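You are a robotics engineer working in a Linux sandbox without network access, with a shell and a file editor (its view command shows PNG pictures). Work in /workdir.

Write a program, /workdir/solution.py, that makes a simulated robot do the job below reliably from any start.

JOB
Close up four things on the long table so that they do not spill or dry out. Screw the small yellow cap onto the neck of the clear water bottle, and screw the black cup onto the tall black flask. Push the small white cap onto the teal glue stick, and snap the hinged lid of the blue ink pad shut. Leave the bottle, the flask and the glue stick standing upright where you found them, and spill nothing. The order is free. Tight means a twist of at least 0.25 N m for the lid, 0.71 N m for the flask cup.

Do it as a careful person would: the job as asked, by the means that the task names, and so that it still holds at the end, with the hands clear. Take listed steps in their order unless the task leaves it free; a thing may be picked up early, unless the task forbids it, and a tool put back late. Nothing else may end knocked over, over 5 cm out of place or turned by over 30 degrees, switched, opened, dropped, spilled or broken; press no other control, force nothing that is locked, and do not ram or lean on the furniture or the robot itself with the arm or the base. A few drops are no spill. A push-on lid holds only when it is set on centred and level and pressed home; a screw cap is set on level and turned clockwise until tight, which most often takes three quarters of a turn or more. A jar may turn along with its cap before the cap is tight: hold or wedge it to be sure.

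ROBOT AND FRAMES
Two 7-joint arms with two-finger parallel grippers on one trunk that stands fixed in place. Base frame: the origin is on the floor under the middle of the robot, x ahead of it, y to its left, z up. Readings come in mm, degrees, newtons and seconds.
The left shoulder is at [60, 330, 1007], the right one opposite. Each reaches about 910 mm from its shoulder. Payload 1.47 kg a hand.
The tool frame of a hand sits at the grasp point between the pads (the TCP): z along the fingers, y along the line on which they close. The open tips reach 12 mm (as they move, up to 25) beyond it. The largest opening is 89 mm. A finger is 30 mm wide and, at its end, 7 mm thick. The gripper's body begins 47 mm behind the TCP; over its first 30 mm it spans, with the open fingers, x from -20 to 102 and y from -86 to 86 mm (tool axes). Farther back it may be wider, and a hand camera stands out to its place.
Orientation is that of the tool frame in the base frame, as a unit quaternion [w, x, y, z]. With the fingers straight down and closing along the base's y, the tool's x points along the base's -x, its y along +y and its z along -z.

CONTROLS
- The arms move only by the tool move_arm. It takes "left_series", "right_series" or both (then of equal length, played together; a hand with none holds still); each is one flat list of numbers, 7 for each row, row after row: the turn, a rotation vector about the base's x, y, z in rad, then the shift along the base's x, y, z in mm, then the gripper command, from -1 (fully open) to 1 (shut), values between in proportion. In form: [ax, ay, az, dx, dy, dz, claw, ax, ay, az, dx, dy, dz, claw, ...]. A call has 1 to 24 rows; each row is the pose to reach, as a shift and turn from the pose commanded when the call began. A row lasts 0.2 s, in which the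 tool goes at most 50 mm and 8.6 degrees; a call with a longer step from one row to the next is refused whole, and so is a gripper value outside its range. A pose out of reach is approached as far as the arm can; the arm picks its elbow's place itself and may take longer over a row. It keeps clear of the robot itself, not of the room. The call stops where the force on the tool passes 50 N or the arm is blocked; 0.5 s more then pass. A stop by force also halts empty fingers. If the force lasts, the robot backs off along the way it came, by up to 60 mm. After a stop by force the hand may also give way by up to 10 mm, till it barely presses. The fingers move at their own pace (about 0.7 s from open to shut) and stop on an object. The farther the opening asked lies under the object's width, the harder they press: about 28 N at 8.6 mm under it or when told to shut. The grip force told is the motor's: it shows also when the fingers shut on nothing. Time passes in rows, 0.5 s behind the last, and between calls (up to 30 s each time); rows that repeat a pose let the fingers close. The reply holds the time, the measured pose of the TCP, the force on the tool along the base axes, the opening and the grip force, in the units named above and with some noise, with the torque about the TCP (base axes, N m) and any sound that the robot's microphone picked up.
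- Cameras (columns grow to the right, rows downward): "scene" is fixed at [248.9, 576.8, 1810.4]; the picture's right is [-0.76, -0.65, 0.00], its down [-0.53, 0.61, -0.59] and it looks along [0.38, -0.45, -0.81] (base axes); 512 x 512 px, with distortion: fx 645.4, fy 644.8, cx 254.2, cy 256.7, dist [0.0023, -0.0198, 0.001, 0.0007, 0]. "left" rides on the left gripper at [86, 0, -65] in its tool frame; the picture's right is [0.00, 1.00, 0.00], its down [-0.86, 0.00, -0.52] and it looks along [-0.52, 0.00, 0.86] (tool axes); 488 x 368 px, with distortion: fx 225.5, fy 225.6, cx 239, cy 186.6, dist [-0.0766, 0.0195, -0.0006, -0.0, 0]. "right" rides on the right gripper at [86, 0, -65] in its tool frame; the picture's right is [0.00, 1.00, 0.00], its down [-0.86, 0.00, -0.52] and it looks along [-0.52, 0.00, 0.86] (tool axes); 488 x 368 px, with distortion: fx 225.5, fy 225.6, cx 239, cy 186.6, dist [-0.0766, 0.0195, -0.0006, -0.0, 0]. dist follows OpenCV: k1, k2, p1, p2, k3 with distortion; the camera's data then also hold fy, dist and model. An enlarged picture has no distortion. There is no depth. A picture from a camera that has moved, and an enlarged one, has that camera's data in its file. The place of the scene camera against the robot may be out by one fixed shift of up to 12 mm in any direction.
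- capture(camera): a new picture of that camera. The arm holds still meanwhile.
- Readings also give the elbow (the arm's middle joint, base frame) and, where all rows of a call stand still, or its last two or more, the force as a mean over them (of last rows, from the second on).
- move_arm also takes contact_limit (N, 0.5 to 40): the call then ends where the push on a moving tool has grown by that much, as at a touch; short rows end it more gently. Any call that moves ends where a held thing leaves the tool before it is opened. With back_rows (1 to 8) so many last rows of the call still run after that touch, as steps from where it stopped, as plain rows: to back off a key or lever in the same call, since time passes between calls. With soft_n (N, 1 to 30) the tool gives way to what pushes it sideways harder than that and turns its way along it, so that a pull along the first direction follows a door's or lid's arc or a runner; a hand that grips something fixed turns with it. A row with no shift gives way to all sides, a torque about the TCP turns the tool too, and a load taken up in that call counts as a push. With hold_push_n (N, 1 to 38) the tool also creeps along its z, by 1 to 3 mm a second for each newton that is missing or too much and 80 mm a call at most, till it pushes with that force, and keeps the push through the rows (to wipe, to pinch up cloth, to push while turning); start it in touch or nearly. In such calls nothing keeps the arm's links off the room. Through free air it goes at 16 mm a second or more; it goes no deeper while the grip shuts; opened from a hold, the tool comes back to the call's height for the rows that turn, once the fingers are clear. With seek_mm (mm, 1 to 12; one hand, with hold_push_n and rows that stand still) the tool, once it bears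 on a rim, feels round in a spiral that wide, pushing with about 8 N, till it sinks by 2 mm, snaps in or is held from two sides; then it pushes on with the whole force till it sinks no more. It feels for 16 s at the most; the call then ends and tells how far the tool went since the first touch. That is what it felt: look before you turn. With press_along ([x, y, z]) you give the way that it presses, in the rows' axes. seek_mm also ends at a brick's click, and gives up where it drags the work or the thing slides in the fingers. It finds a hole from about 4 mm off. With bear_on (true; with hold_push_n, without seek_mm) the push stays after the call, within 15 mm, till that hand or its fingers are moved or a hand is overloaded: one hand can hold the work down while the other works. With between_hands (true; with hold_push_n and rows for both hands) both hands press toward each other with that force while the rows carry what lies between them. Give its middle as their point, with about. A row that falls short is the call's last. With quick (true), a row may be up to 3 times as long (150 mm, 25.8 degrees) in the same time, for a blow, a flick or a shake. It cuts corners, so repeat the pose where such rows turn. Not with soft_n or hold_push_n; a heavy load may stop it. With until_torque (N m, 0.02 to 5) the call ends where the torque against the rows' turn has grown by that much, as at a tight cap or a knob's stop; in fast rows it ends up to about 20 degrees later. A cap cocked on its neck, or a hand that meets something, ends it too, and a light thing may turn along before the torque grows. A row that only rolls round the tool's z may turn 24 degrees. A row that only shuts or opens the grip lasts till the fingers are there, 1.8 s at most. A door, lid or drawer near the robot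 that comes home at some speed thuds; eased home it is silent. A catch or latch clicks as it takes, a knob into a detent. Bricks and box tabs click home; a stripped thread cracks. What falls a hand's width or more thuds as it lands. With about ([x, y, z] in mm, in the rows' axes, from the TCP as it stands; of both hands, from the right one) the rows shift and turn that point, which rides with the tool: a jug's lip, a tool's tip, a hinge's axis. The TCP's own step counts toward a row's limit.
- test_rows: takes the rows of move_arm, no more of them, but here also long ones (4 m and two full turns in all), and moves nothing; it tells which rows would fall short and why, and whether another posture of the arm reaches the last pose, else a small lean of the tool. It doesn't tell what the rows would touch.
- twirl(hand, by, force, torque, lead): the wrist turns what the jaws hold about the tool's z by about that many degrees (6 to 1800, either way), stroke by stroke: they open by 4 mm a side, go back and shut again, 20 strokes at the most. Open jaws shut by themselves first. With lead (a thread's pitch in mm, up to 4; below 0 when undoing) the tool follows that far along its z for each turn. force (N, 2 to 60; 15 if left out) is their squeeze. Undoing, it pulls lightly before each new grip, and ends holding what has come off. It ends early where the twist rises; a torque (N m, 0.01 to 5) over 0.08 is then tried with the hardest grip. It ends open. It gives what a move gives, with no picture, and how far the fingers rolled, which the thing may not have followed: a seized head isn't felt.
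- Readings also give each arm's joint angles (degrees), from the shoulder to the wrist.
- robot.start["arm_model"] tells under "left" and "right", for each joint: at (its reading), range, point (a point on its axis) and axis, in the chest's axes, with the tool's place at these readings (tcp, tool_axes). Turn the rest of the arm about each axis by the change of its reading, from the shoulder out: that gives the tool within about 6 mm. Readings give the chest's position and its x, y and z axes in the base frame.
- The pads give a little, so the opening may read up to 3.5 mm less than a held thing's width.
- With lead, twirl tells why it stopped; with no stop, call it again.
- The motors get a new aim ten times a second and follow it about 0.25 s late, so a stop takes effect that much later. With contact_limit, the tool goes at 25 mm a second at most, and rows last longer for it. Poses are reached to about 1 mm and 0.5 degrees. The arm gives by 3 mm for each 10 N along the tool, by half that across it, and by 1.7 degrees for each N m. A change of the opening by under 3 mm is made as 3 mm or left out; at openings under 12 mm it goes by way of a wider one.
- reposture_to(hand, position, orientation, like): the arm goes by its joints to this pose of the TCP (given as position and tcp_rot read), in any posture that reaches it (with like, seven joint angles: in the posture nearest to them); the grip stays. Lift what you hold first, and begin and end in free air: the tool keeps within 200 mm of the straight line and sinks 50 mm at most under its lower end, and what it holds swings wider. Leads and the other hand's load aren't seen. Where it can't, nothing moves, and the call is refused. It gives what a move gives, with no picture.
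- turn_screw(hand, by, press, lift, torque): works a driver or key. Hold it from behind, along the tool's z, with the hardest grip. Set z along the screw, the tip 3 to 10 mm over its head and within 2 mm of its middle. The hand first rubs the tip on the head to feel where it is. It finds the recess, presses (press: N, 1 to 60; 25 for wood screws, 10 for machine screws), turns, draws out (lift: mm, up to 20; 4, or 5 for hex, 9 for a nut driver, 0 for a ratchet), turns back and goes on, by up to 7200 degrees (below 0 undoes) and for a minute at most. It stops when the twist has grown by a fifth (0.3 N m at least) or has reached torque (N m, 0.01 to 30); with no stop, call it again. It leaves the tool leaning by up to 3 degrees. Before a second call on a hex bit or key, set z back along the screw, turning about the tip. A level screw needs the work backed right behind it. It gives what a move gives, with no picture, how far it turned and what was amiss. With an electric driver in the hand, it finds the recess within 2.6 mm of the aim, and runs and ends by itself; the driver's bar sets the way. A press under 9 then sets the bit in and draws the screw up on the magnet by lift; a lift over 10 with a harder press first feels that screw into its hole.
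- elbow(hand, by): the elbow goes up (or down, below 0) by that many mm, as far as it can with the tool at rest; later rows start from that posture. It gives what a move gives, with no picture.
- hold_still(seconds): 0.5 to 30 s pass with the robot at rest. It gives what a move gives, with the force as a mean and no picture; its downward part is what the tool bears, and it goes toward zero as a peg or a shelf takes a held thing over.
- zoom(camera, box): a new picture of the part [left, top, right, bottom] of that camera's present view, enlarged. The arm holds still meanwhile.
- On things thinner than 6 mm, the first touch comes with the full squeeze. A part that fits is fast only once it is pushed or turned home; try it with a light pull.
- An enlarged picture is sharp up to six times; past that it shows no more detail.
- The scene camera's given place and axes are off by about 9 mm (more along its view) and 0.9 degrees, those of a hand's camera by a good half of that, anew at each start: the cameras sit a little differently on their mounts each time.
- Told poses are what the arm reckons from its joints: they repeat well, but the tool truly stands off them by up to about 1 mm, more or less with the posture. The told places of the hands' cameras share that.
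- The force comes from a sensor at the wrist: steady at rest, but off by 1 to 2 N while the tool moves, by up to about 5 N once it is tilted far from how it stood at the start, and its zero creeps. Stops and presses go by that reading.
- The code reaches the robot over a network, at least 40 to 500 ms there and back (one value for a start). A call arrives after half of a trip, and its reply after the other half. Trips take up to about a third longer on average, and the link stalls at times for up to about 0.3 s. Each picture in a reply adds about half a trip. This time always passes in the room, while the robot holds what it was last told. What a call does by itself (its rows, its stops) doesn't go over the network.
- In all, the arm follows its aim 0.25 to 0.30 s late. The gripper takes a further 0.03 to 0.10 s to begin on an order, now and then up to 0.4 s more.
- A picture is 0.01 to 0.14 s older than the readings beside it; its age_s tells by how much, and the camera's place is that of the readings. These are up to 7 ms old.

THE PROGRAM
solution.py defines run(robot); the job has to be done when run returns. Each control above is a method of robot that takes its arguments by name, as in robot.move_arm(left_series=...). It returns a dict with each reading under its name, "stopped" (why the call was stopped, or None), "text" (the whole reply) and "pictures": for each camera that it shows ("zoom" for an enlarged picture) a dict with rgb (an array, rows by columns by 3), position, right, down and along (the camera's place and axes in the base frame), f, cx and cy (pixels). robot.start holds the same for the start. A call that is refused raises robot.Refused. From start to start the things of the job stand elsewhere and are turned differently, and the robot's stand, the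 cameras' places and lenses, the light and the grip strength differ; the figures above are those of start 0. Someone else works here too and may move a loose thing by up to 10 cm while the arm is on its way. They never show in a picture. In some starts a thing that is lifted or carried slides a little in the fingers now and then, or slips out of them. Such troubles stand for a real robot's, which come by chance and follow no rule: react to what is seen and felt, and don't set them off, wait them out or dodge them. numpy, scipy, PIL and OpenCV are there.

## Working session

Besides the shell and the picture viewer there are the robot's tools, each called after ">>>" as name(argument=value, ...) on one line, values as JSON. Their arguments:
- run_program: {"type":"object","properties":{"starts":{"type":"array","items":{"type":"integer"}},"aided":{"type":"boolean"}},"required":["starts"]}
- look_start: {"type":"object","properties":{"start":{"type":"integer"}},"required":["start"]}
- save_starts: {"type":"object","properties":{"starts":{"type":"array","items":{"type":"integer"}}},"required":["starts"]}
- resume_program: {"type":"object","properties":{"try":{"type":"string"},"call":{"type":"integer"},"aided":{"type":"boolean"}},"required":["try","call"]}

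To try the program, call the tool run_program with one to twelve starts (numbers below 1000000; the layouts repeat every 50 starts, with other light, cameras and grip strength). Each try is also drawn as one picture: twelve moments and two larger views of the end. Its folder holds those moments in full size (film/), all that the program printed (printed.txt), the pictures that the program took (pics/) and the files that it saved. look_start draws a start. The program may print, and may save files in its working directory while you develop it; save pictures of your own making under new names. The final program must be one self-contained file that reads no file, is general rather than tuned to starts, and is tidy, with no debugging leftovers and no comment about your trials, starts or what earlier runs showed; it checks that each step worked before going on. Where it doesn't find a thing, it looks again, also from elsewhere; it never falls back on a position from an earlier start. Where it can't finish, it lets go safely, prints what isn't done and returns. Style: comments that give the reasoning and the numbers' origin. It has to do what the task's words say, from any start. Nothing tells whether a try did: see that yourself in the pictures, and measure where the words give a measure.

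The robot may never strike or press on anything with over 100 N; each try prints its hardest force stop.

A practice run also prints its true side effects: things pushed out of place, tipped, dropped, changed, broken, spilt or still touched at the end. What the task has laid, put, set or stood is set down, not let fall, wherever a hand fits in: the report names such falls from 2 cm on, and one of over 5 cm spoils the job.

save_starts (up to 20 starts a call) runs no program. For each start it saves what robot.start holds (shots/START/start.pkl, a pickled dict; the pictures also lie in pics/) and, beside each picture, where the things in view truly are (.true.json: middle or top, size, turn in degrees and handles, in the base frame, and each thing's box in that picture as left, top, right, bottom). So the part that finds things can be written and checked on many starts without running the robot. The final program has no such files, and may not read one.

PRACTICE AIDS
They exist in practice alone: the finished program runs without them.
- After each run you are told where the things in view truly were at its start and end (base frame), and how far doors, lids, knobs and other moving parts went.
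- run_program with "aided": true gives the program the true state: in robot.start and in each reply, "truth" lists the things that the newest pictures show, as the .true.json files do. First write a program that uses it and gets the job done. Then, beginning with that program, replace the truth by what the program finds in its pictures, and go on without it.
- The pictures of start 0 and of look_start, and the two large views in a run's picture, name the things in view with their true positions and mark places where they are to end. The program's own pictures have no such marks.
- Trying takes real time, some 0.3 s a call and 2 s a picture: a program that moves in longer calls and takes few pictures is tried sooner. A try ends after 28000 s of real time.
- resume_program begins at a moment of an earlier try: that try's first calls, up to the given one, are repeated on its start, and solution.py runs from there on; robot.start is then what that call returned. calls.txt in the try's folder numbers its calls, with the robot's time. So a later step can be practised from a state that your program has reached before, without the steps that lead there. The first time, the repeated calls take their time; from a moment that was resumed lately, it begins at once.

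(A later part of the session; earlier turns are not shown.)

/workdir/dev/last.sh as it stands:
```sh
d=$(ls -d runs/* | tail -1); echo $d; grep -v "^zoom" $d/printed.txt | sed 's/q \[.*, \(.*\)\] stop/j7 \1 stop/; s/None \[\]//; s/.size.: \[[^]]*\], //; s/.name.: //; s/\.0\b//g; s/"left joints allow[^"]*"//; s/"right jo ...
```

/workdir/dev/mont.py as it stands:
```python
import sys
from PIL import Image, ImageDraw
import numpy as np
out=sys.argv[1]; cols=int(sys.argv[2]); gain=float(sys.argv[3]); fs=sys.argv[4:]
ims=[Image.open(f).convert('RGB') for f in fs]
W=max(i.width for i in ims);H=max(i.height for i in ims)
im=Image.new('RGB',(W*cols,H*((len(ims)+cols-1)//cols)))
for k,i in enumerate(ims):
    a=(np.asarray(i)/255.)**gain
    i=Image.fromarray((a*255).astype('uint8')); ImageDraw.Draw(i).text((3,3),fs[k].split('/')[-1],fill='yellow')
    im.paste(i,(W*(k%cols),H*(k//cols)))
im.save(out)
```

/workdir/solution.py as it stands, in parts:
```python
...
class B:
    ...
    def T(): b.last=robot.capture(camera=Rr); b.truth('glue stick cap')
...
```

```bash
cd /workdir; bash dev/last.sh 330 | head -30; cat dev/plan.py; cat shots/0/pics/000_scene.true.json | head -80
```

```text
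runs/013_start0
   T {'glue stick cap', 'centre': [630, 210, 735], 'yaw': -90, 'tilt': 0, 'foot_top_z': [720, 749]}
go right t 107.8 p [631, 209.8, 761.5] F [0.4, -0.5, 0.3] T [0.02, 0.06, 0.09] gap 24.5 27.9 j7 86.3 stop 
   T {'glue stick cap', 'centre': [630, 210, 745], 'yaw': -90, 'tilt': 0, 'foot_top_z': [731, 760]}
go right t 109.8 p [631.3, 209.5, 900.3] F [1.3, -0.5, -0.4] T [0.04, 0.08, 0.14] gap 24.5 27.8 j7 112.2 stop 
   T {'glue stick cap', 'centre': [630, 210, 885], 'yaw': -90, 'tilt': 0, 'foot_top_z': [871, 900]}
go right t 112.4 p [719, -27.2, 884.1] F [0, -0.3, 0.2] T [0.04, 0.01, 0.03] gap 24.5 27.9 j7 165.5 stop 
   T {'glue stick cap', 'centre': [714, -29, 869], 'yaw': -107, 'tilt': 20, 'foot_top_z': [849, 889]}
go right t 113.8 p [720.3, -28.7, 880.9] F [0.3, -0.3, 0] T [0.03, 0.04, 0.03] gap 24.5 28 j7 163.1 stop 
   T {'glue stick cap', 'centre': [715, -30, 866], 'yaw': -107, 'tilt': 20, 'foot_top_z': [846, 886]}
go right t 115.3 p [720.3, -28, 875] F [0.3, -0.5, 0.3] T [0.05, 0.05, 0.05] gap 24.5 27.9 j7 161 stop 
None
   T {'glue stick cap', 'centre': [715, -30, 860], 'yaw': -107, 'tilt': 20, 'foot_top_z': [841, 880]}
go right t 116.5 p [720.3, -27.5, 868.5] F [0.2, -0.2, 0.4] T [0.01, 0.06, 0.03] gap 24.5 28 j7 159.4 stop 
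None
   T {'glue stick cap', 'centre': [715, -29, 854], 'yaw': -107, 'tilt': 20, 'foot_top_z': [834, 873]}
go right t 117.7 p [720.5, -28, 862.4] F [0.3, -0.3, 0.3] T [0.03, 0.07, 0.03] gap 24.5 28.1 j7 158 stop 
None
   T {'glue stick cap', 'centre': [715, -30, 848], 'yaw': -107, 'tilt': 20, 'foot_top_z': [828, 867]}
go right t 118.9 p [720.4, -28, 856.9] F [0.2, -0.3, 0.2] T [0.03, 0.05, 0.03] gap 24.5 28.1 j7 156.8 stop 
None
   T {'glue stick cap', 'centre': [715, -30, 842], 'yaw': -107, 'tilt': 20, 'foot_top_z': [822, 862]}
go right t 120.1 p [720.5, -28.1, 851] F [0.2, -0.3, 0.4] T [0.03, 0.06, 0.04] gap 24.5 28.2 j7 155.9 stop 
None
   T {'glue stick cap', 'centre': [715, -30, 836], 'yaw': -107, 'tilt': 20, 'foot_top_z': [816, 856]}
go right t 121.3 p [720.4, -28.1, 844.4] F [0.2, -0.6, 0.3] T [0.06, 0.05, 0.05] gap 24.5 28.1 j7 154.8 stop 
None
   T {'glue stick cap', 'centre': [715, -30, 830], 'yaw': -107, 'tilt': 20, 'foot_top_z': [810, 849]}
go right t 122.5 p [720.6, -28.3, 842.6] F [0.2, -0.3, 0.2] T [0.04, 0.05, 0.03] gap 24.5 28 j7 154.4 stop 
None
import json,pickle,numpy as np
from PIL import Image, ImageDraw
W=300;H=190
im=Image.new('RGB',(W*5,H*10),'white');d=ImageDraw.Draw(im)
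for s in range(50):
    T={}
    for c in ['scene','right','left']:
        for t in json.load(open(f'shots/{s}/pics/000_{c}.true.json'))['things']:
            T.setdefault(t['name'],t)
    ox,oy=(s%5)*W,(s//5)*H
    k=0.22
    def P(x,y): return (ox+W/2-y*k, oy+H-10-(x-200)*k)
    d.rectangle([ox,oy,ox+W,oy+H],outline='gray'); d.text((ox+3,oy+3),str(s),fill='black')
    def C(x,y,r,col):
        a=P(x,y); d.ellipse([a[0]-r*k,a[1]-r*k,a[0]+r*k,a[1]+r*k],fill=col,outline='black')
    px,py,_=T['ink pad lid']['pivot']
    d.polygon([P(px+13,py+55),P(px+13,py-55),P(px-72,py-55),P(px-72,py+55)],fill='blue')
    C(px-76,py+220,12.5,'white');C(px-56,py+480,16,'yellow');C(px-90,py-330,35,'gray')
    for n,col in [('water bottle','cyan'),('vacuum flask','black'),('glue stick','green')]:
        t=T[n];C(t['centre'][0],t['centre'][1],t['size'][0]/2,col)
    d.line([P(px-135,-700),P(px-135,700)],fill='brown')
    d.line([P(200,330),P(230,330)],fill='red');d.line([P(200,-330),P(230,-330)],fill='red')
im.save('dev/plan.png')
{"time_s": 0.0, "things": [{"name": "water bottle", "centre": [825.0, 236.0, 826.0], "size": [64.0, 64.0, 213.0], "yaw": -110.0, "tilt": 0, "foot_top_z": [720.0, 933.0], "box": [118, 267, 164, 349]}, {"name": "vacuum flask", "centre": [757.0, -381.0, 846.0], "size": [76.0, 76.0, 253.0], "yaw": 134.0, "tilt": 0, "foot_top_z": [720.0, 973.0], "box": [339, 77, 384, 183]}, {"name": "glue stick", "centre": [772.0, -104.0, 764.0], "size": [25.0, 25.0, 89.0], "yaw": 121.0, "tilt": 0, "foot_top_z": [720.0, 809.0], "box": [271, 212, 283, 246]}, {"name": "ink pad lid", "centre": [717.0, -10.0, 764.0], "handles": [[724.0, -10.0, 802.0]], "moves": "turns", "axis": [0.0, 1.0, 0.0], "pivot": [706.0, -10.0, 729.0], "now": 100.0, "shut_open": [0.0, 174.0], "box": [249, 242, 290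, 301]}]}
```

View /workdir/start0/pics/000_scene.png

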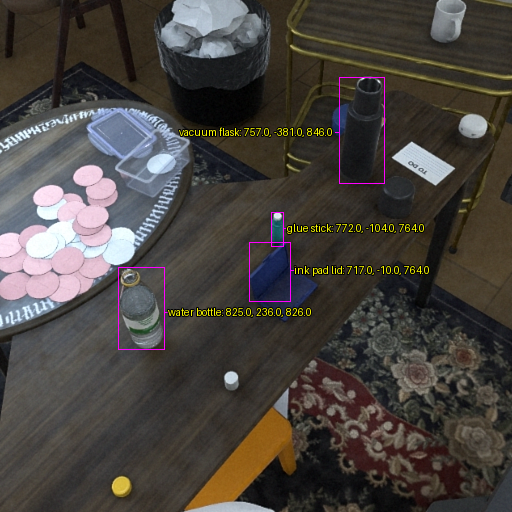

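View /workdir/dev/plan.png

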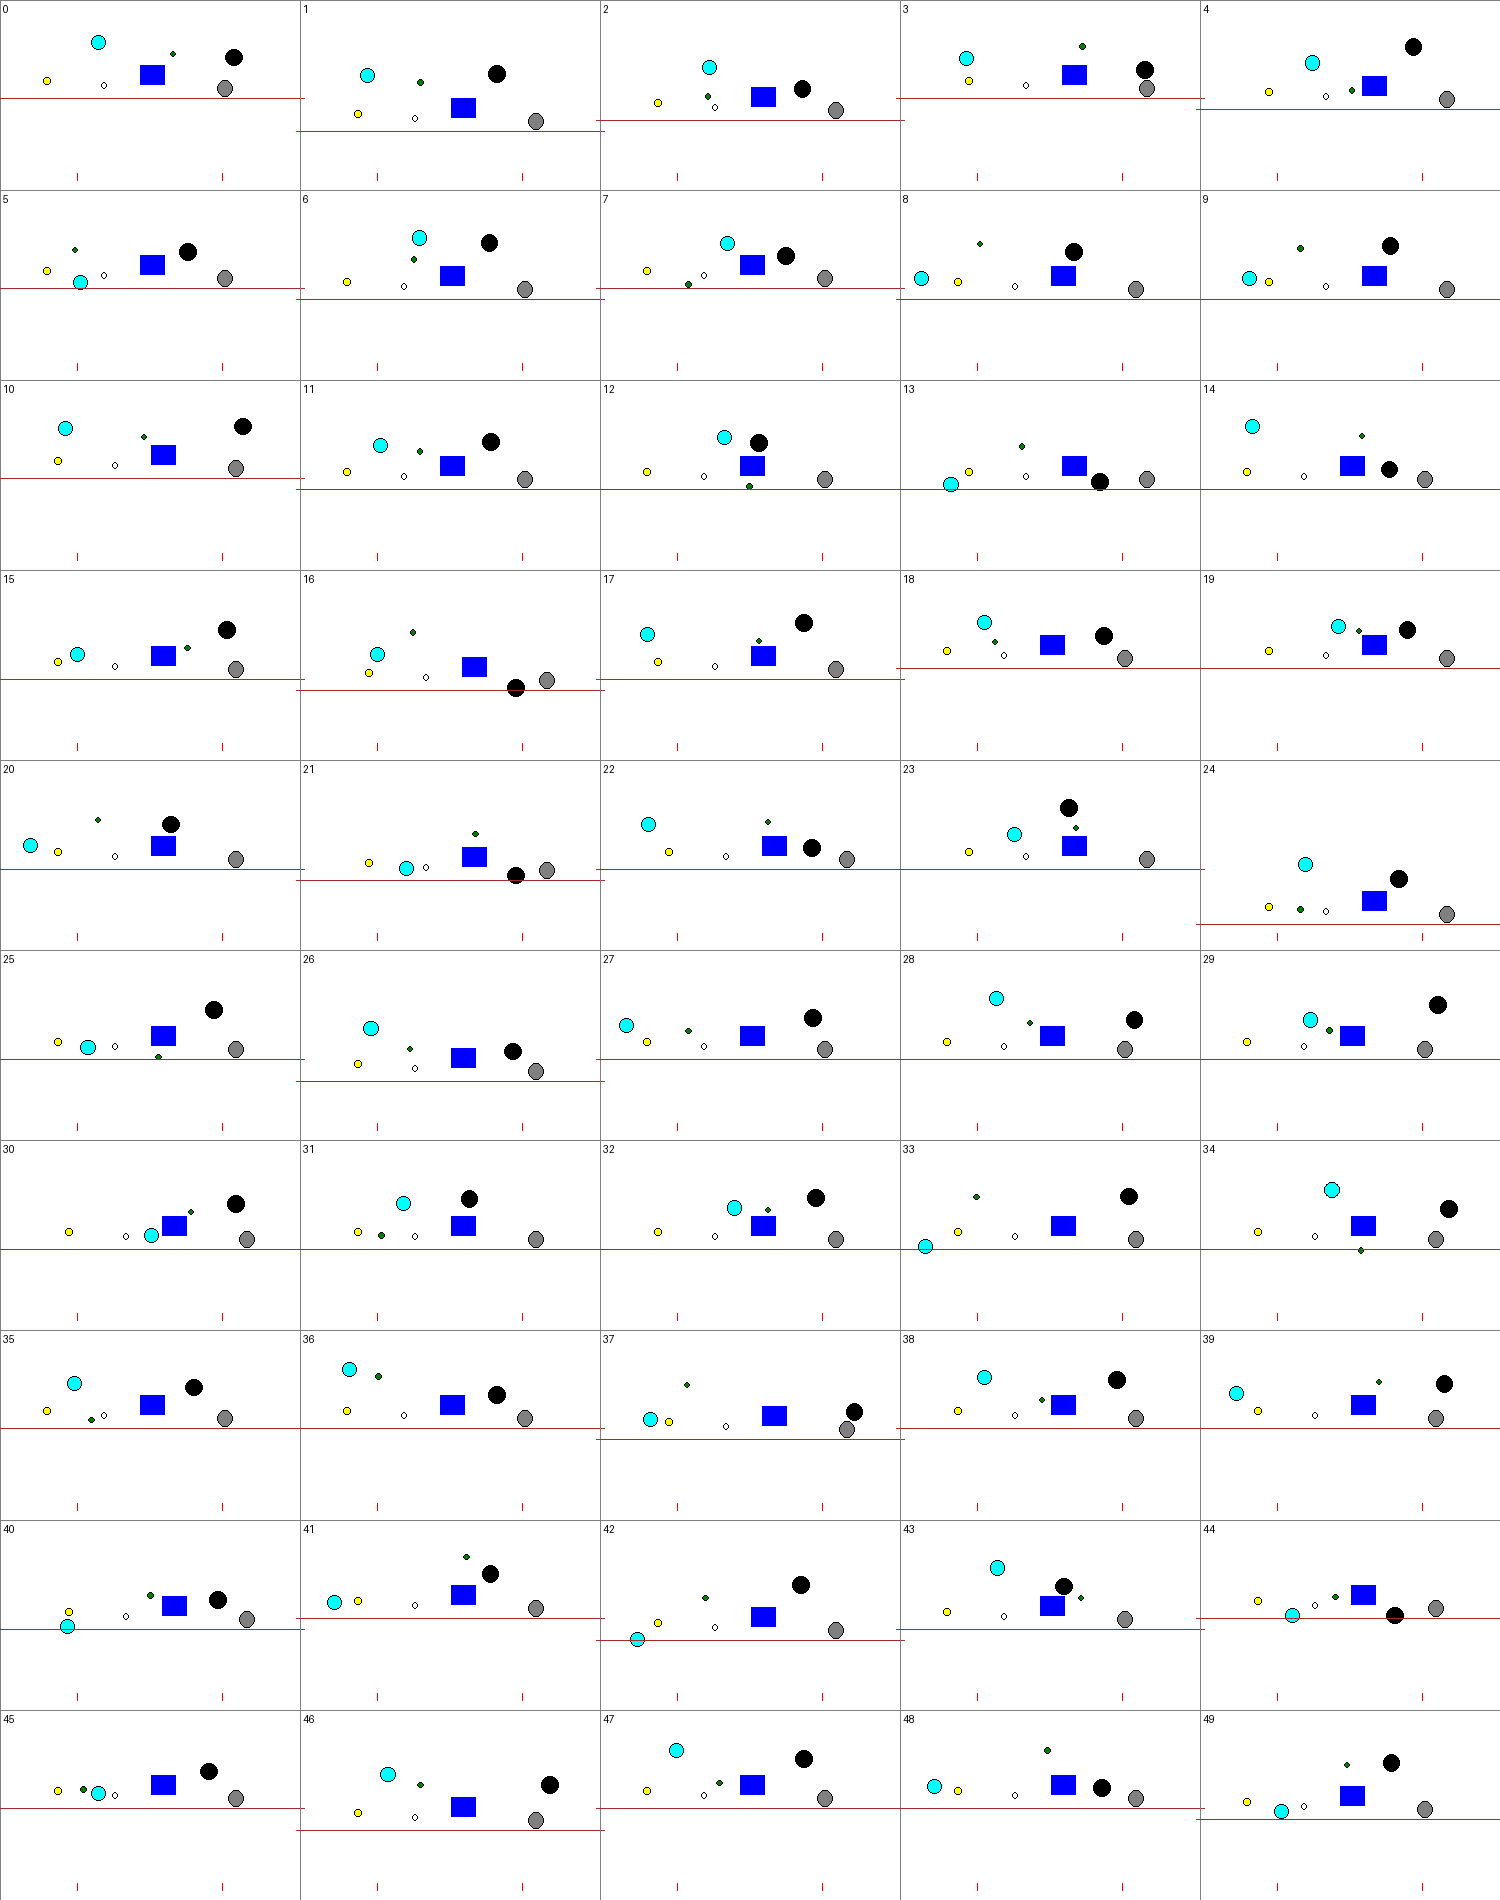

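```bash
cd /workdir; python dev/mont.py dev/m.png 4 0.7 $(for s in 0 5 11 17 23 31; do echo shots/$s/pics/000_left.png shots/$s/pics/000_right.png; done); python - <<'E'
import pickle
L=pickle.load(open('runs/011_start0/log.pkl','rb'))
print([(i,n) for i,(n,r) in enumerate(L)])
E
ls runs/011_start0/pics | grep png | tr '\n' ' '
```

```text
[(0, 'ycap'), (1, 'ycap'), (2, 'ycap'), (3, 'ycap'), (4, 'ycap'), (5, 'ycap'), (6, 'ycap'), (7, 'ycap'), (8, 'ycap'), (9, 'ycap'), (10, 'fingers'), (11, 'wcap'), (12, 'wcap'), (13, 'bottle'), (14, 'bottle'), (15, 'finger'), (16, 'finger'), (17, 'fingers'), (18, 'glue'), (19, 'ink'), (20, 'cup'), (21, 'cup'), (22, 'cup'), (23, 'flask'), (24, 'flask'), (25, 'fingers'), (26, 'cup'), (27, 'flask'), (28, 'wcap'), (29, 'held'), (30, 'glue'), (31, 'over')]
000_left.png 000_right.png 000_scene.png 004_zoom.png 006_zoom.png 009_zoom.png 011_zoom.png 014_zoom.png 016_zoom.png 019_zoom.png 021_zoom.png 025_zoom.png 027_zoom.png 028_left.png 032_zoom.png 035_zoom.png 039_zoom.png 040_zoom.png 041_zoom.png 042_zoom.png 043_left.png 045_zoom.png 046_zoom.png 053_zoom.png 056_zoom.png 060_zoom.png 063_zoom.png 064_zoom.png 065_right.png 067_zoom.png 071_zoom.png 077_zoom.png 082_zoom.png 084_zoom.png 086_zoom.png 099_right.png 101_right.png 
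```

View /workdir/dev/m.png

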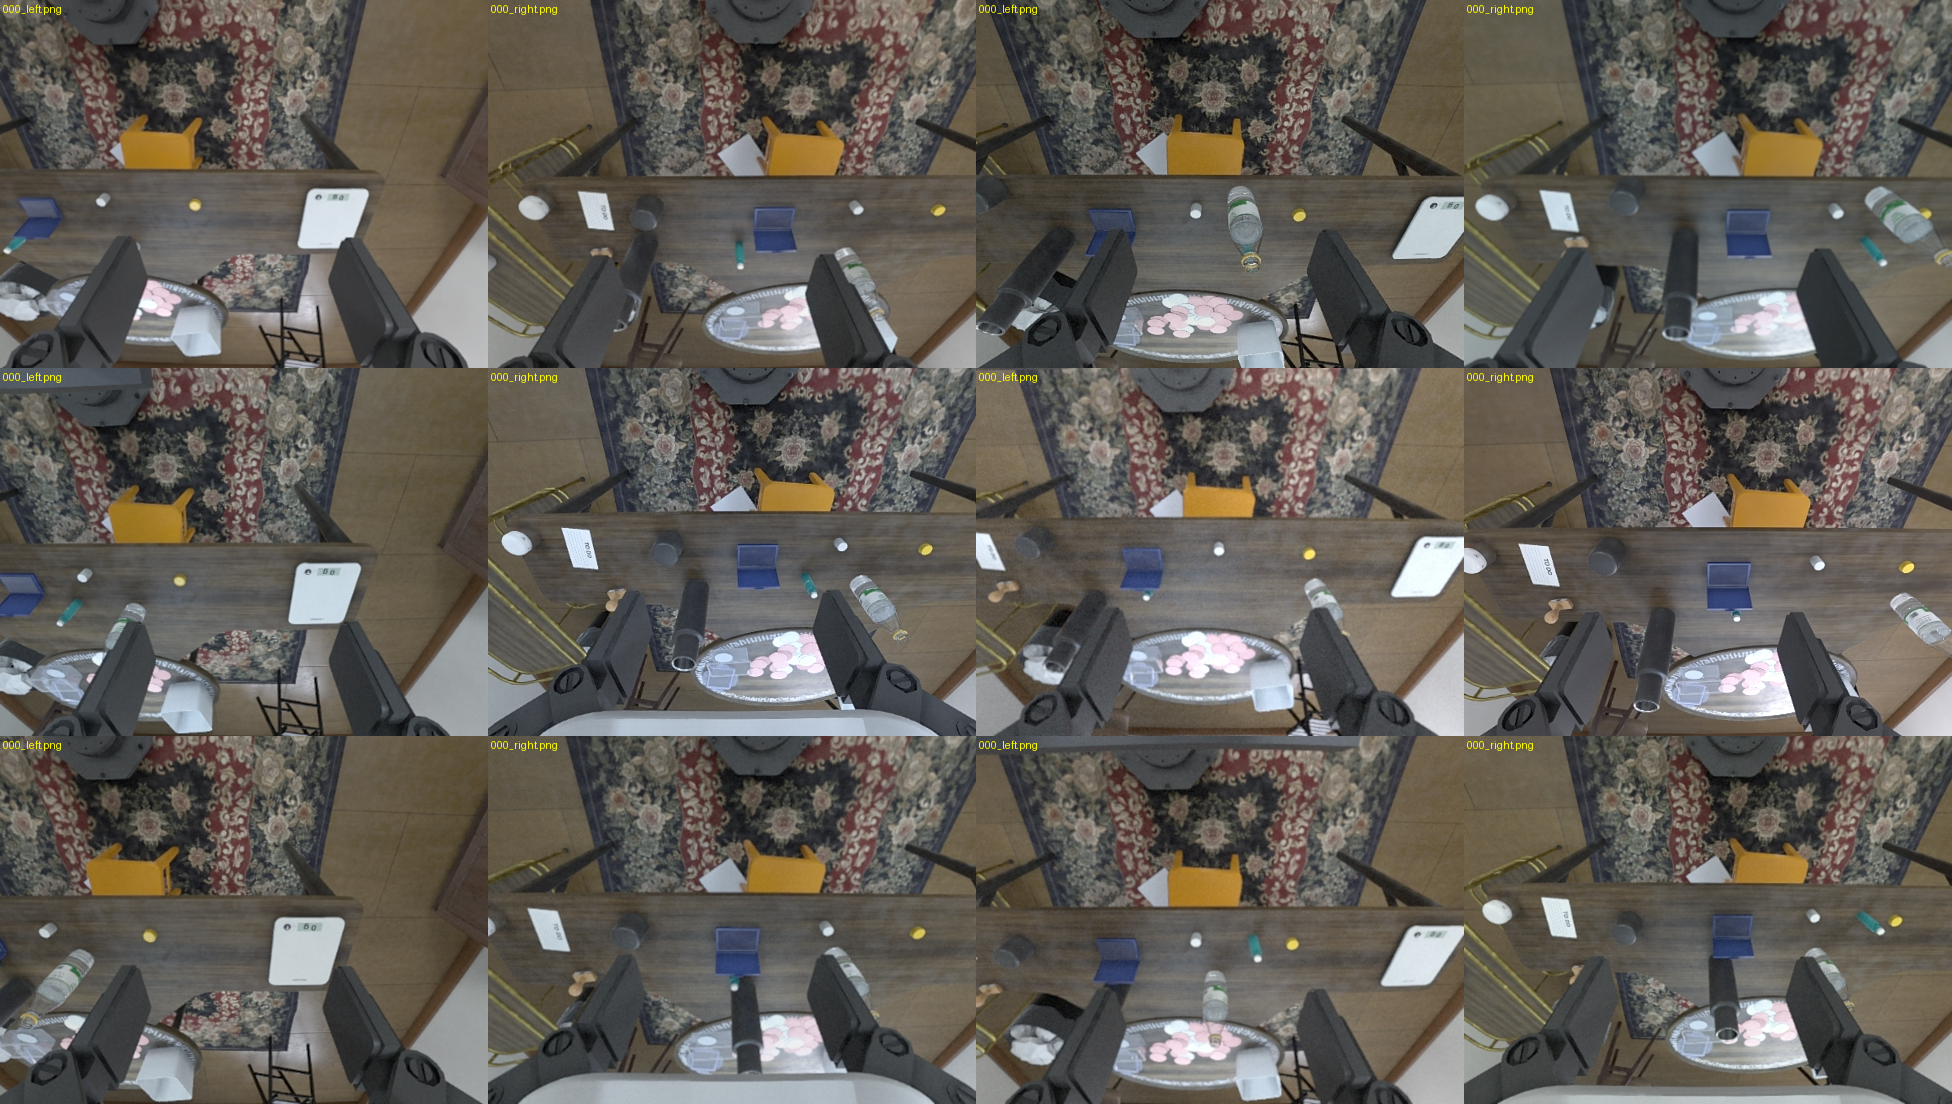

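```bash
cd /workdir; P=runs/011_start0/pics; python dev/mont.py dev/m.png 4 0.55 $P/041_zoom.png $P/042_zoom.png $P/043_left.png $P/028_left.png $P/004_zoom.png $P/032_zoom.png $P/039_zoom.png $P/040_zoom.png $P/045_zoom.png $P/046_zoom.png $P/053_zoom.png $P/060_zoom.png $P/063_zoom.png $P/064_zoom.png $P/067_zoom.png $P/071_zoom.png
```

```text
(no output)
```

View /workdir/dev/m.png

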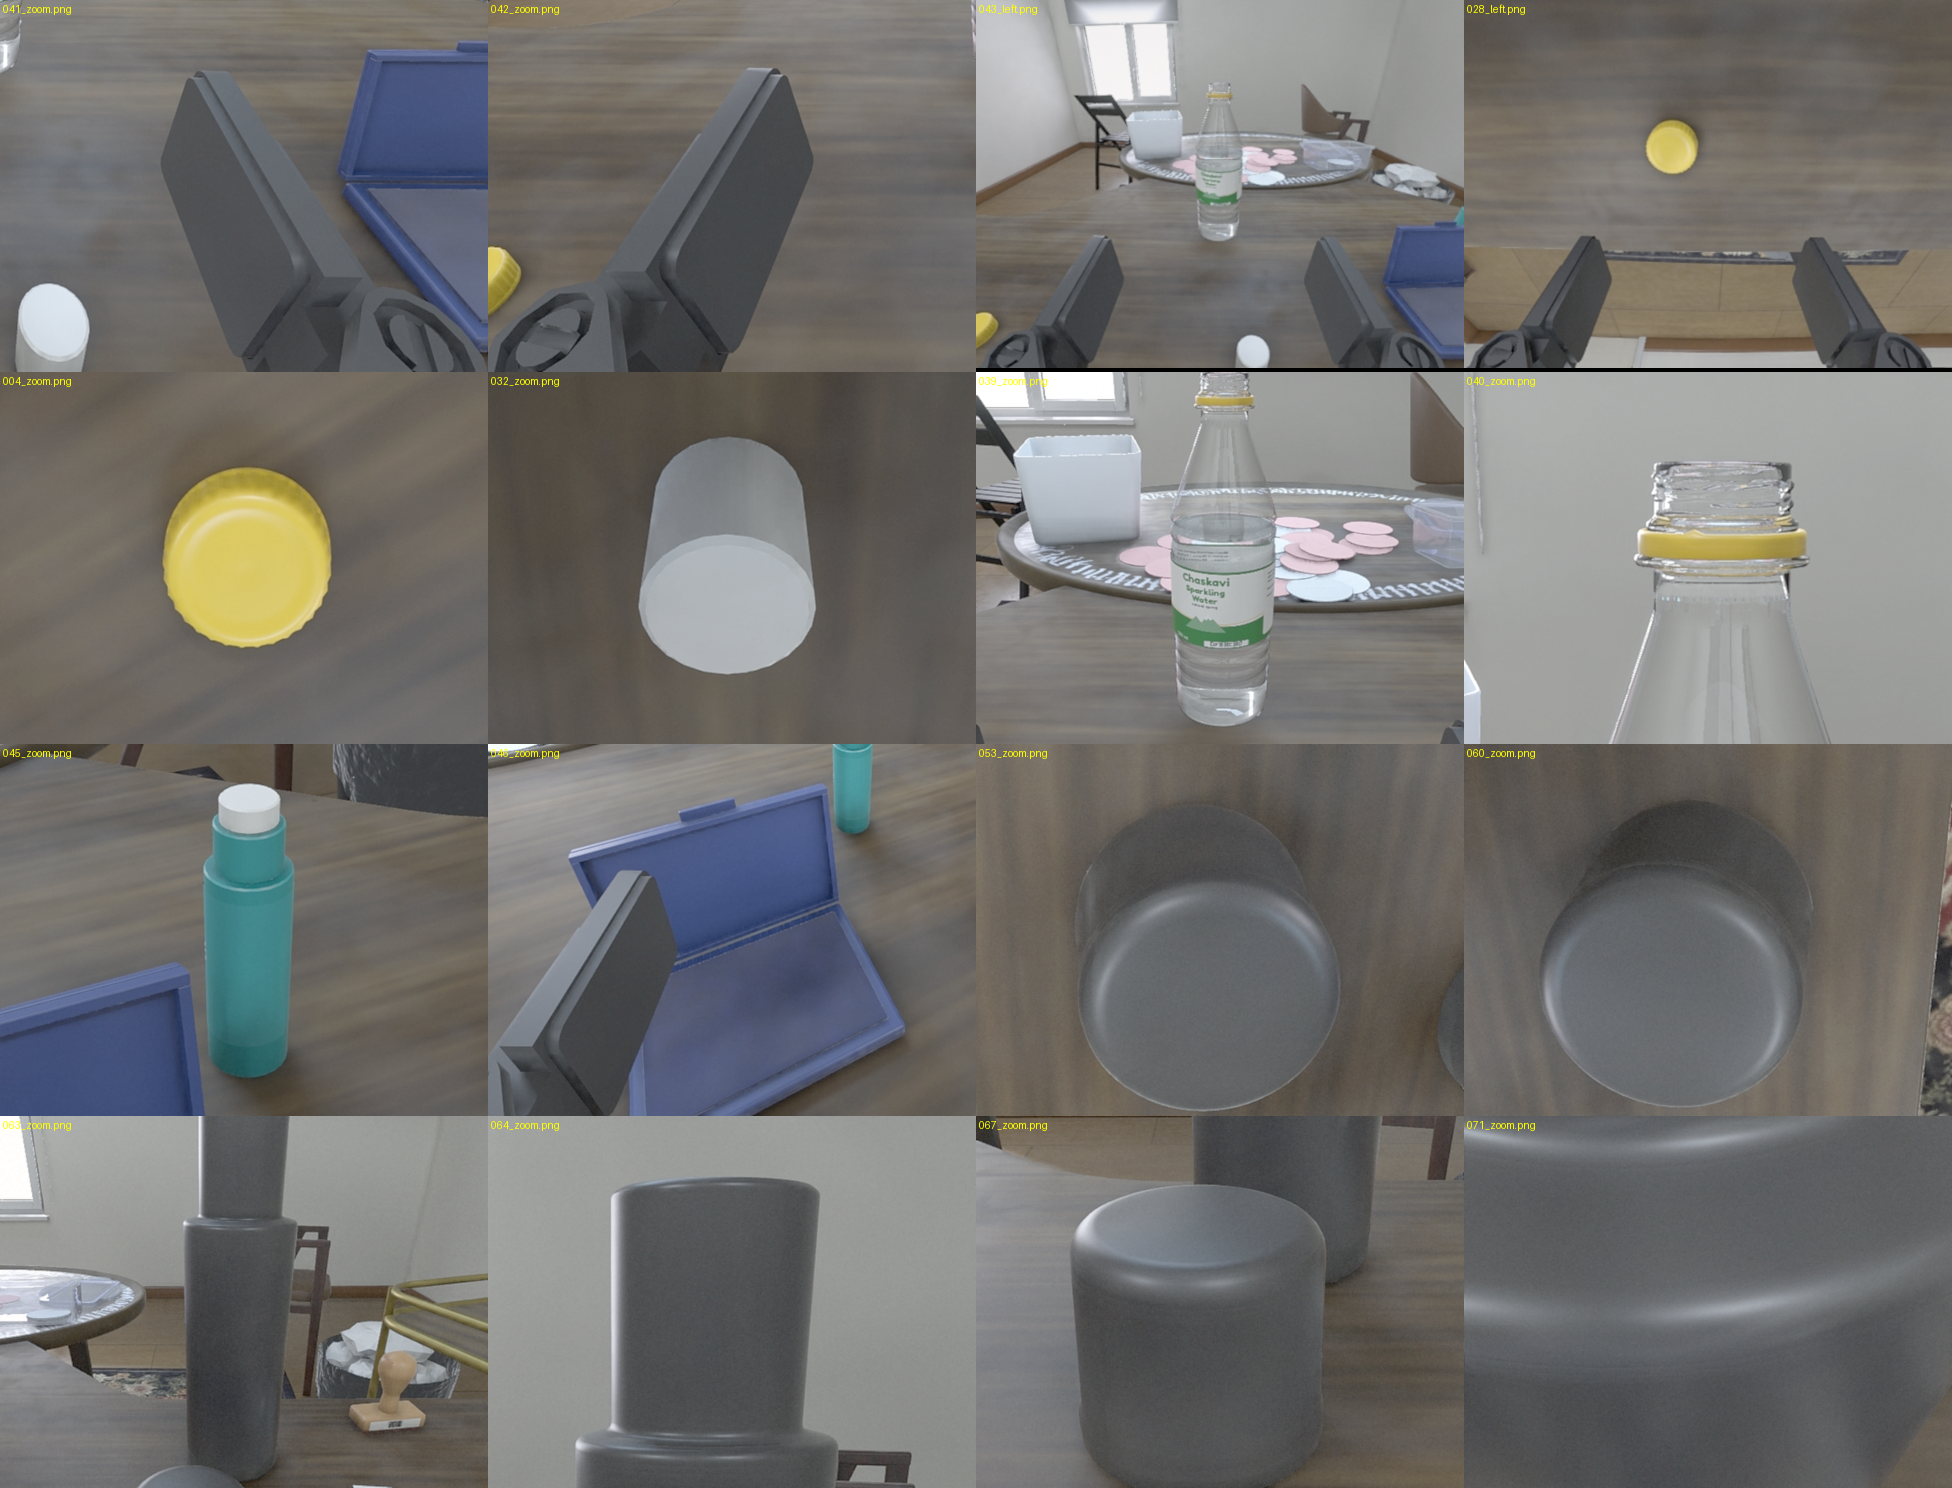

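```bash
cd /workdir; cat > dev/cal0.py <<'E'
import pickle,numpy as np,cv2
from scipy.optimize import least_squares
from scipy.spatial.transform import Rotation as Rot
from scipy.ndimage import map_coordinates
L=pickle.load(open('runs/011_start0/log.pkl','rb'))
def quatR(q): return Rot.from_quat([q[1],q[2],q[3],q[0]]).as_matrix()
V=[]
for n,r in L:
    if n!='ycap': continue
    c=r['pictures']['zoom']; a=c['rgb'].astype(float); y=cv2.GaussianBlur(a[...,0]+a[...,1]-2*a[...,2],(0,0),0.8)
    m=(y>0.45*np.percentile(y,98)).astype('uint8'); cs,_=cv2.findContours(m,cv2.RETR_EXTERNAL,cv2.CHAIN_APPROX_NONE); k=max(cs,key=len)[:,0].astype(float)[::4]
    ray=c['along']+np.outer((k[:,0]-c['cx'])/c['f'],c['right'])+np.outer((k[:,1]-c['cy'])/c['f'],c['down'])
    R=quatR(r['quat']); p=np.array(r['tcp'])
    V.append((R,np.array(c['position']),ray@R)); print(np.round((np.array(c['position'])-p)@R,2),round(c['f']),c['cx'],c['cy'],p)
def res(x):
    out=[]
    for R,pos,ray in V:
        o=pos+R@x[:3]; d=ray@Rot.from_rotvec(x[3:6]).as_matrix().T@R.T
        best=1e9
        for z in np.linspace(720.3,x[9],9):
            P=o+d*((z-o[2])/d[:,2])[:,None]; best=np.minimum(best,np.hypot(*(P[:,:2]-x[6:8]).T)-x[8])
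        out.append(best)
    return np.concatenate(out)
s=least_squares(res,[0,0,0,0,0,0,650,470,16,732],loss='soft_l1',f_scale=0.3)
x=s.x; print(x[:3].round(2),np.degrees(x[3:6]).round(3),x[6:].round(2),s.fun.std())
pickle.dump(x,open('dev/cal0.pkl','wb'))
for i in (15,16):
    r=L[i][1]; c=r['pictures']['zoom']; print({k:v for k,v in c.items() if k!='rgb'})
    cv2.imwrite(f'dev/f{i}.png',cv2.resize((255*(c['rgb'][...,::-1]/255.)**0.55).astype('uint8'),None,fx=2,fy=2,interpolation=cv2.INTER_CUBIC))
E
python dev/cal0.py; python dev/mont.py dev/m.png 2 1 dev/f16.png dev/f15.png
```

```text
[ 87.22  -1.29 -63.26] 1298 246.7 450.5 [650.7 470.2 901. ]
[ 87.67  -1.48 -62.46] 839 245.9 76.8 [651.  470.1 771.3]
[ 85.74  -0.33 -64.68] 1298 246.7 450.5 [650.  469.8 899.6]
[ 85.03  -0.97 -62.88] 839 245.9 76.8 [650.2 469.9 770.6]
[ 85.77   0.43 -64.58] 1298 246.7 450.5 [649.8 470.1 899.5]
[ 85.68   0.8  -63.9 ] 839 245.9 76.8 [650.5 470.2 770.6]
[ 87.15   1.06 -64.01] 1298 246.7 450.5 [650.2 469.5 900.5]
[ 87.21   1.41 -63.6 ] 839 245.9 76.8 [650.6 469.6 770.6]
[ 84.31   0.2  -63.77] 872 245.8 -55.7 [650.9 469.6 771.1]
[ 85.46   0.4  -63.96] 898 369.7 334.5 [620.4 450.2 799.8]
[-5.57  0.41  4.58] [ 0.3    0.279 -0.241] [649.55 469.05  15.28 731.6 ] 0.1876437100973937
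{'position': array([527.1, 239.5, 939.9]), 'right': array([ 2.2e-03, -1.0e+00,  2.0e-04]), 'down': array([-0.4384, -0.0011, -0.8988]), 'along': array([ 0.8988,  0.0019, -0.4384]), 'f': 469.1, 'cx': -29.4, 'cy': -36.3, 'age_s': 0.036}
{'position': array([527.1, 239.5, 939.9]), 'right': array([ 2.1e-03, -1.0e+00,  1.0e-04]), 'down': array([-0.4385, -0.0011, -0.8988]), 'along': array([ 0.8988,  0.0018, -0.4385]), 'f': 469.1, 'cx': 519.4, 'cy': -36.3, 'age_s': 0.042}
```

View /workdir/dev/m.png

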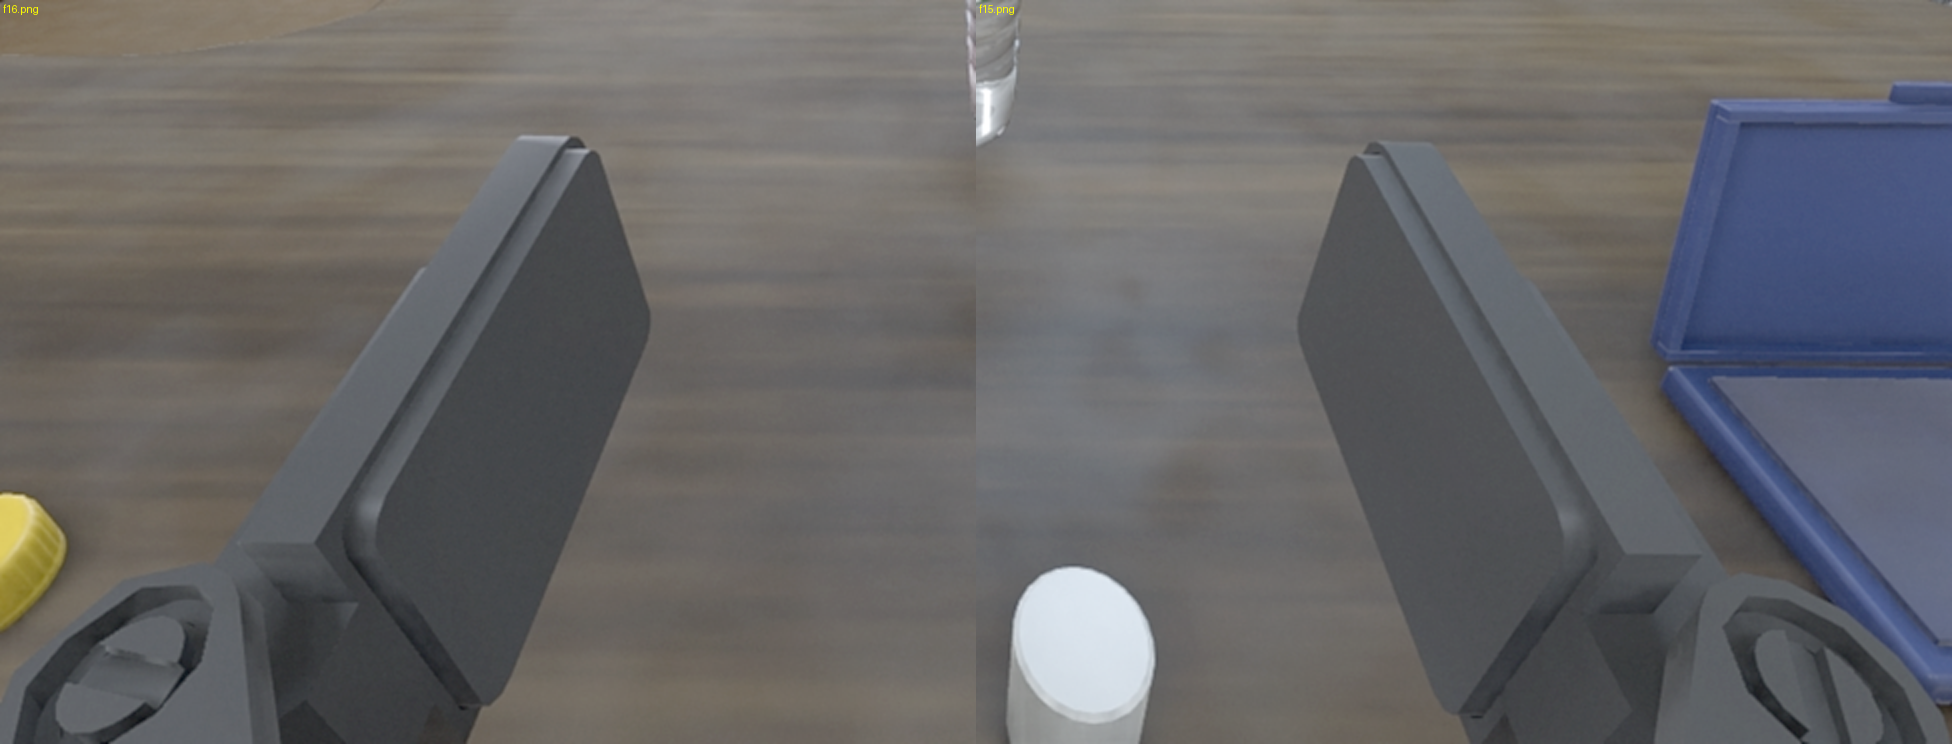

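```bash
cd /workdir; python - <<'E'
import pickle,numpy as np
from scipy.spatial.transform import Rotation as Rot
def quatR(q): return Rot.from_quat([q[1],q[2],q[3],q[0]]).as_matrix()
L=pickle.load(open('runs/011_start0/log.pkl','rb'))
for n,r in L[:10]+L[20:23]:
    c=r['pictures']['zoom']; C=np.array([c['right'],c['down'],c['along']]).T; R=quatR(r['quat'])
    print(np.round(R.T@C,3)[:,2],np.round((R.T@C)[:,0],3),r['quat'],np.round((np.array(c['position'])-r['tcp'])@R,2))
print()
for s in range(0,50,5):
    st=pickle.load(open(f'shots/{s}/start.pkl','rb'))
    for h in('left','right'):
        c=st['pictures'][h]; C=np.array([c['right'],c['down'],c['along']]).T; R=quatR(st[h+'_tcp_rot'])
        print(s,np.round(R.T@C,4)[:,2],np.round((R.T@C)[:,0],4),np.round((np.array(c['position'])-st[h+'_position'])@R,2),st[h+'_finger_gap'],c['f'],c['cx'],c['cy'],c['dist'])
E
grep -n "tcp" runs/011_start0/solution.py | tail -5
```

```text
[-0.517  0.001  0.856] [-0.     1.    -0.002] [-0.002, 0.258, 0.966, 0.0] [ 87.22  -1.29 -63.26]
[-0.518 -0.001  0.856] [0.002 1.    0.003] [0.0, 0.26, 0.966, 0.001] [ 87.67  -1.48 -62.46]
[-0.517 -0.001  0.856] [-0.001  1.     0.   ] [0.002, 0.865, 0.502, 0.002] [ 85.74  -0.33 -64.68]
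[-0.517 -0.002  0.856] [-0.001  1.     0.001] [0.002, 0.865, 0.502, 0.002] [ 85.03  -0.97 -62.88]
[-0.516  0.     0.856] [0.003 1.    0.001] [-0.001, 0.965, -0.261, 0.001] [ 85.77   0.43 -64.58]
[-0.517 -0.     0.856] [0.001 1.    0.001] [0.0, 0.966, -0.26, 0.0] [ 85.68   0.8  -63.9 ]
[-0.517 -0.002  0.856] [-0.001  1.     0.001] [-0.002, -0.502, 0.865, -0.001] [ 87.15   1.06 -64.01]
[-0.518  0.     0.856] [-0.  1. -0.] [0.0, -0.501, 0.866, 0.0] [ 87.21   1.41 -63.6 ]
[-0.517 -0.003  0.856] [-0.002  1.     0.003] [0.001, 0.966, 0.001, 0.259] [ 84.31   0.2  -63.77]
[-0.517  0.001  0.856] [ 0.     1.    -0.001] [0.0, 1.0, 0.0, 0.002] [ 85.46   0.4  -63.96]
[-0.517  0.001  0.856] [ 0.002  1.    -0.   ] [0.0, 0.708, 0.706, -0.001] [ 86.01  -0.33 -64.02]
[-0.517  0.001  0.856] [0.002 1.    0.   ] [0.002, 0.088, 0.996, -0.001] [ 85.99  -0.54 -64.46]
[-0.516  0.001  0.857] [-0.     1.    -0.001] [0.001, 0.713, -0.701, -0.001] [ 8.671e+01 -5.000e-02 -6.440e+01]

0 [-5.176e-01 -1.000e-04  8.556e-01] [-6.e-04  1.e+00 -2.e-04] [ 87.2   -0.23 -64.2 ] 88.7 225.5 239.0 186.6 [-0.0766  0.0195 -0.0006 -0.      0.    ]
0 [-5.173e-01  8.000e-04  8.559e-01] [ 1.3e-03  1.0e+00 -1.0e-04] [ 86.3   -0.57 -64.6 ] 88.7 225.5 239.0 186.6 [-0.0766  0.0195 -0.0006 -0.      0.    ]
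5 [-5.171e-01 -3.000e-04  8.560e-01] [-1.e-04  1.e+00  4.e-04] [ 86.23   1.27 -63.83] 88.8 225.5 239.0 186.6 [-0.0766  0.0195 -0.0006 -0.      0.    ]
5 [-5.165e-01  2.000e-04  8.564e-01] [-2.e-04  1.e+00 -4.e-04] [ 87.    0.1 -64.4] 88.8 225.5 239.0 186.6 [-0.0766  0.0195 -0.0006 -0.      0.    ]
10 [-5.176e-01 -1.000e-04  8.557e-01] [-1.e-04  1.e+00  2.e-04] [ 87.7  -0.5 -63.9] 88.8 225.5 239.0 186.6 [-0.0766  0.0195 -0.0006 -0.      0.    ]
10 [-5.173e-01 -5.000e-04  8.559e-01] [-1.1e-03  1.0e+00 -2.0e-04] [ 86.2  -0.4 -64.6] 88.8 225.5 239.0 186.6 [-0.0766  0.0195 -0.0006 -0.      0.    ]
15 [-5.166e-01  6.000e-04  8.562e-01] [-5.e-04  1.e+00 -1.e-03] [ 86.   -1.3 -63.5] 88.9 225.5 239.0 186.6 [-0.0766  0.0195 -0.0006 -0.      0.    ]
15 [-5.173e-01  4.000e-04  8.559e-01] [7.e-04 1.e+00 0.e+00] [ 85.8    0.17 -64.7 ] 88.9 225.5 239.0 186.6 [-0.0766  0.0195 -0.0006 -0.      0.    ]
20 [-0.5178 -0.001   0.8555] [4.0e-04 1.0e+00 1.4e-03] [ 86.77  -1.52 -63.78] 88.9 225.5 239.0 186.6 [-0.0766  0.0195 -0.0006 -0.      0.    ]
20 [-5.186e-01 -2.000e-04  8.550e-01] [-9.e-04  1.e+00 -4.e-04] [ 85.6  -0.3 -64.6] 88.9 225.5 239.0 186.6 [-0.0766  0.0195 -0.0006 -0.      0.    ]
25 [-0.5178  0.0009  0.8555] [-1.0e-04  1.0e+00 -1.2e-03] [ 86.43  -1.15 -63.73] 88.7 225.5 239.0 186.6 [-0.0766  0.0195 -0.0006 -0.      0.    ]
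25 [-5.171e-01  4.000e-04  8.559e-01] [ 0.e+00  1.e+00 -5.e-04] [ 85.7   -0.14 -64.8 ] 88.7 225.5 239.0 186.6 [-0.0766  0.0195 -0.0006 -0.      0.    ]
30 [-5.169e-01 -5.000e-04  8.560e-01] [9.0e-04 1.0e+00 1.2e-03] [ 87.2    1.43 -63.7 ] 88.8 225.5 239.0 186.6 [-0.0766  0.0195 -0.0006 -0.      0.    ]
30 [-0.5169 -0.0014  0.8561] [-1.0e-04  1.0e+00  1.6e-03] [ 8.68e+01 -7.00e-02 -6.45e+01] 88.8 225.5 239.0 186.6 [-0.0766  0.0195 -0.0006 -0.      0.    ]
35 [-5.177e-01 -8.000e-04  8.556e-01] [-1.e-04  1.e+00  9.e-04] [ 86.8  -1.5 -63.9] 88.7 225.5 239.0 186.6 [-0.0766  0.0195 -0.0006 -0.      0.    ]
35 [-0.5186 -0.001   0.855 ] [-8.e-04  1.e+00  7.e-04] [ 85.8   0.  -64.5] 88.7 225.5 239.0 186.6 [-0.0766  0.0195 -0.0006 -0.      0.    ]
40 [-5.167e-01 -5.000e-04  8.561e-01] [-2.e-04  1.e+00  6.e-04] [ 85.8   -0.63 -64.  ] 88.8 225.5 239.0 186.6 [-0.0766  0.0195 -0.0006 -0.      0.    ]
40 [-5.163e-01 -7.000e-04  8.563e-01] [-4.e-04  1.e+00  6.e-04] [ 85.87   0.27 -64.47] 88.8 225.5 239.0 186.6 [-0.0766  0.0195 -0.0006 -0.      0.    ]
45 [-0.5159  0.0015  0.8567] [ 0.0011  1.     -0.0012] [ 85.57   0.7  -64.07] 88.8 225.5 239.0 186.6 [-0.0766  0.0195 -0.0006 -0.      0.    ]
45 [-0.5173  0.0014  0.8558] [ 3.0e-04  1.0e+00 -1.5e-03] [ 86.7   0.7 -64.4] 88.8 225.5 239.0 186.6 [-0.0766  0.0195 -0.0006 -0.      0.    ]
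15:        return R@s.tcp+t,R@s.R,np.array(P),np.array(W)
36:        s.R={h:quatR(s.last[h+'_tcp_rot']) for h in('left','right')}
54:            s.p[h]=np.array(s.last[h+'_position'],float); s.R[h]=quatR(s.last[h+'_tcp_rot'])
76:        s.p[h]=np.array(s.last[h+'_position'],float); s.R[h]=quatR(s.last[h+'_tcp_rot'])
102:        if r: r['hand']=h; r['tcp']=b.last[h+'_position']; r['quat']=b.last[h+'_tcp_rot']
```

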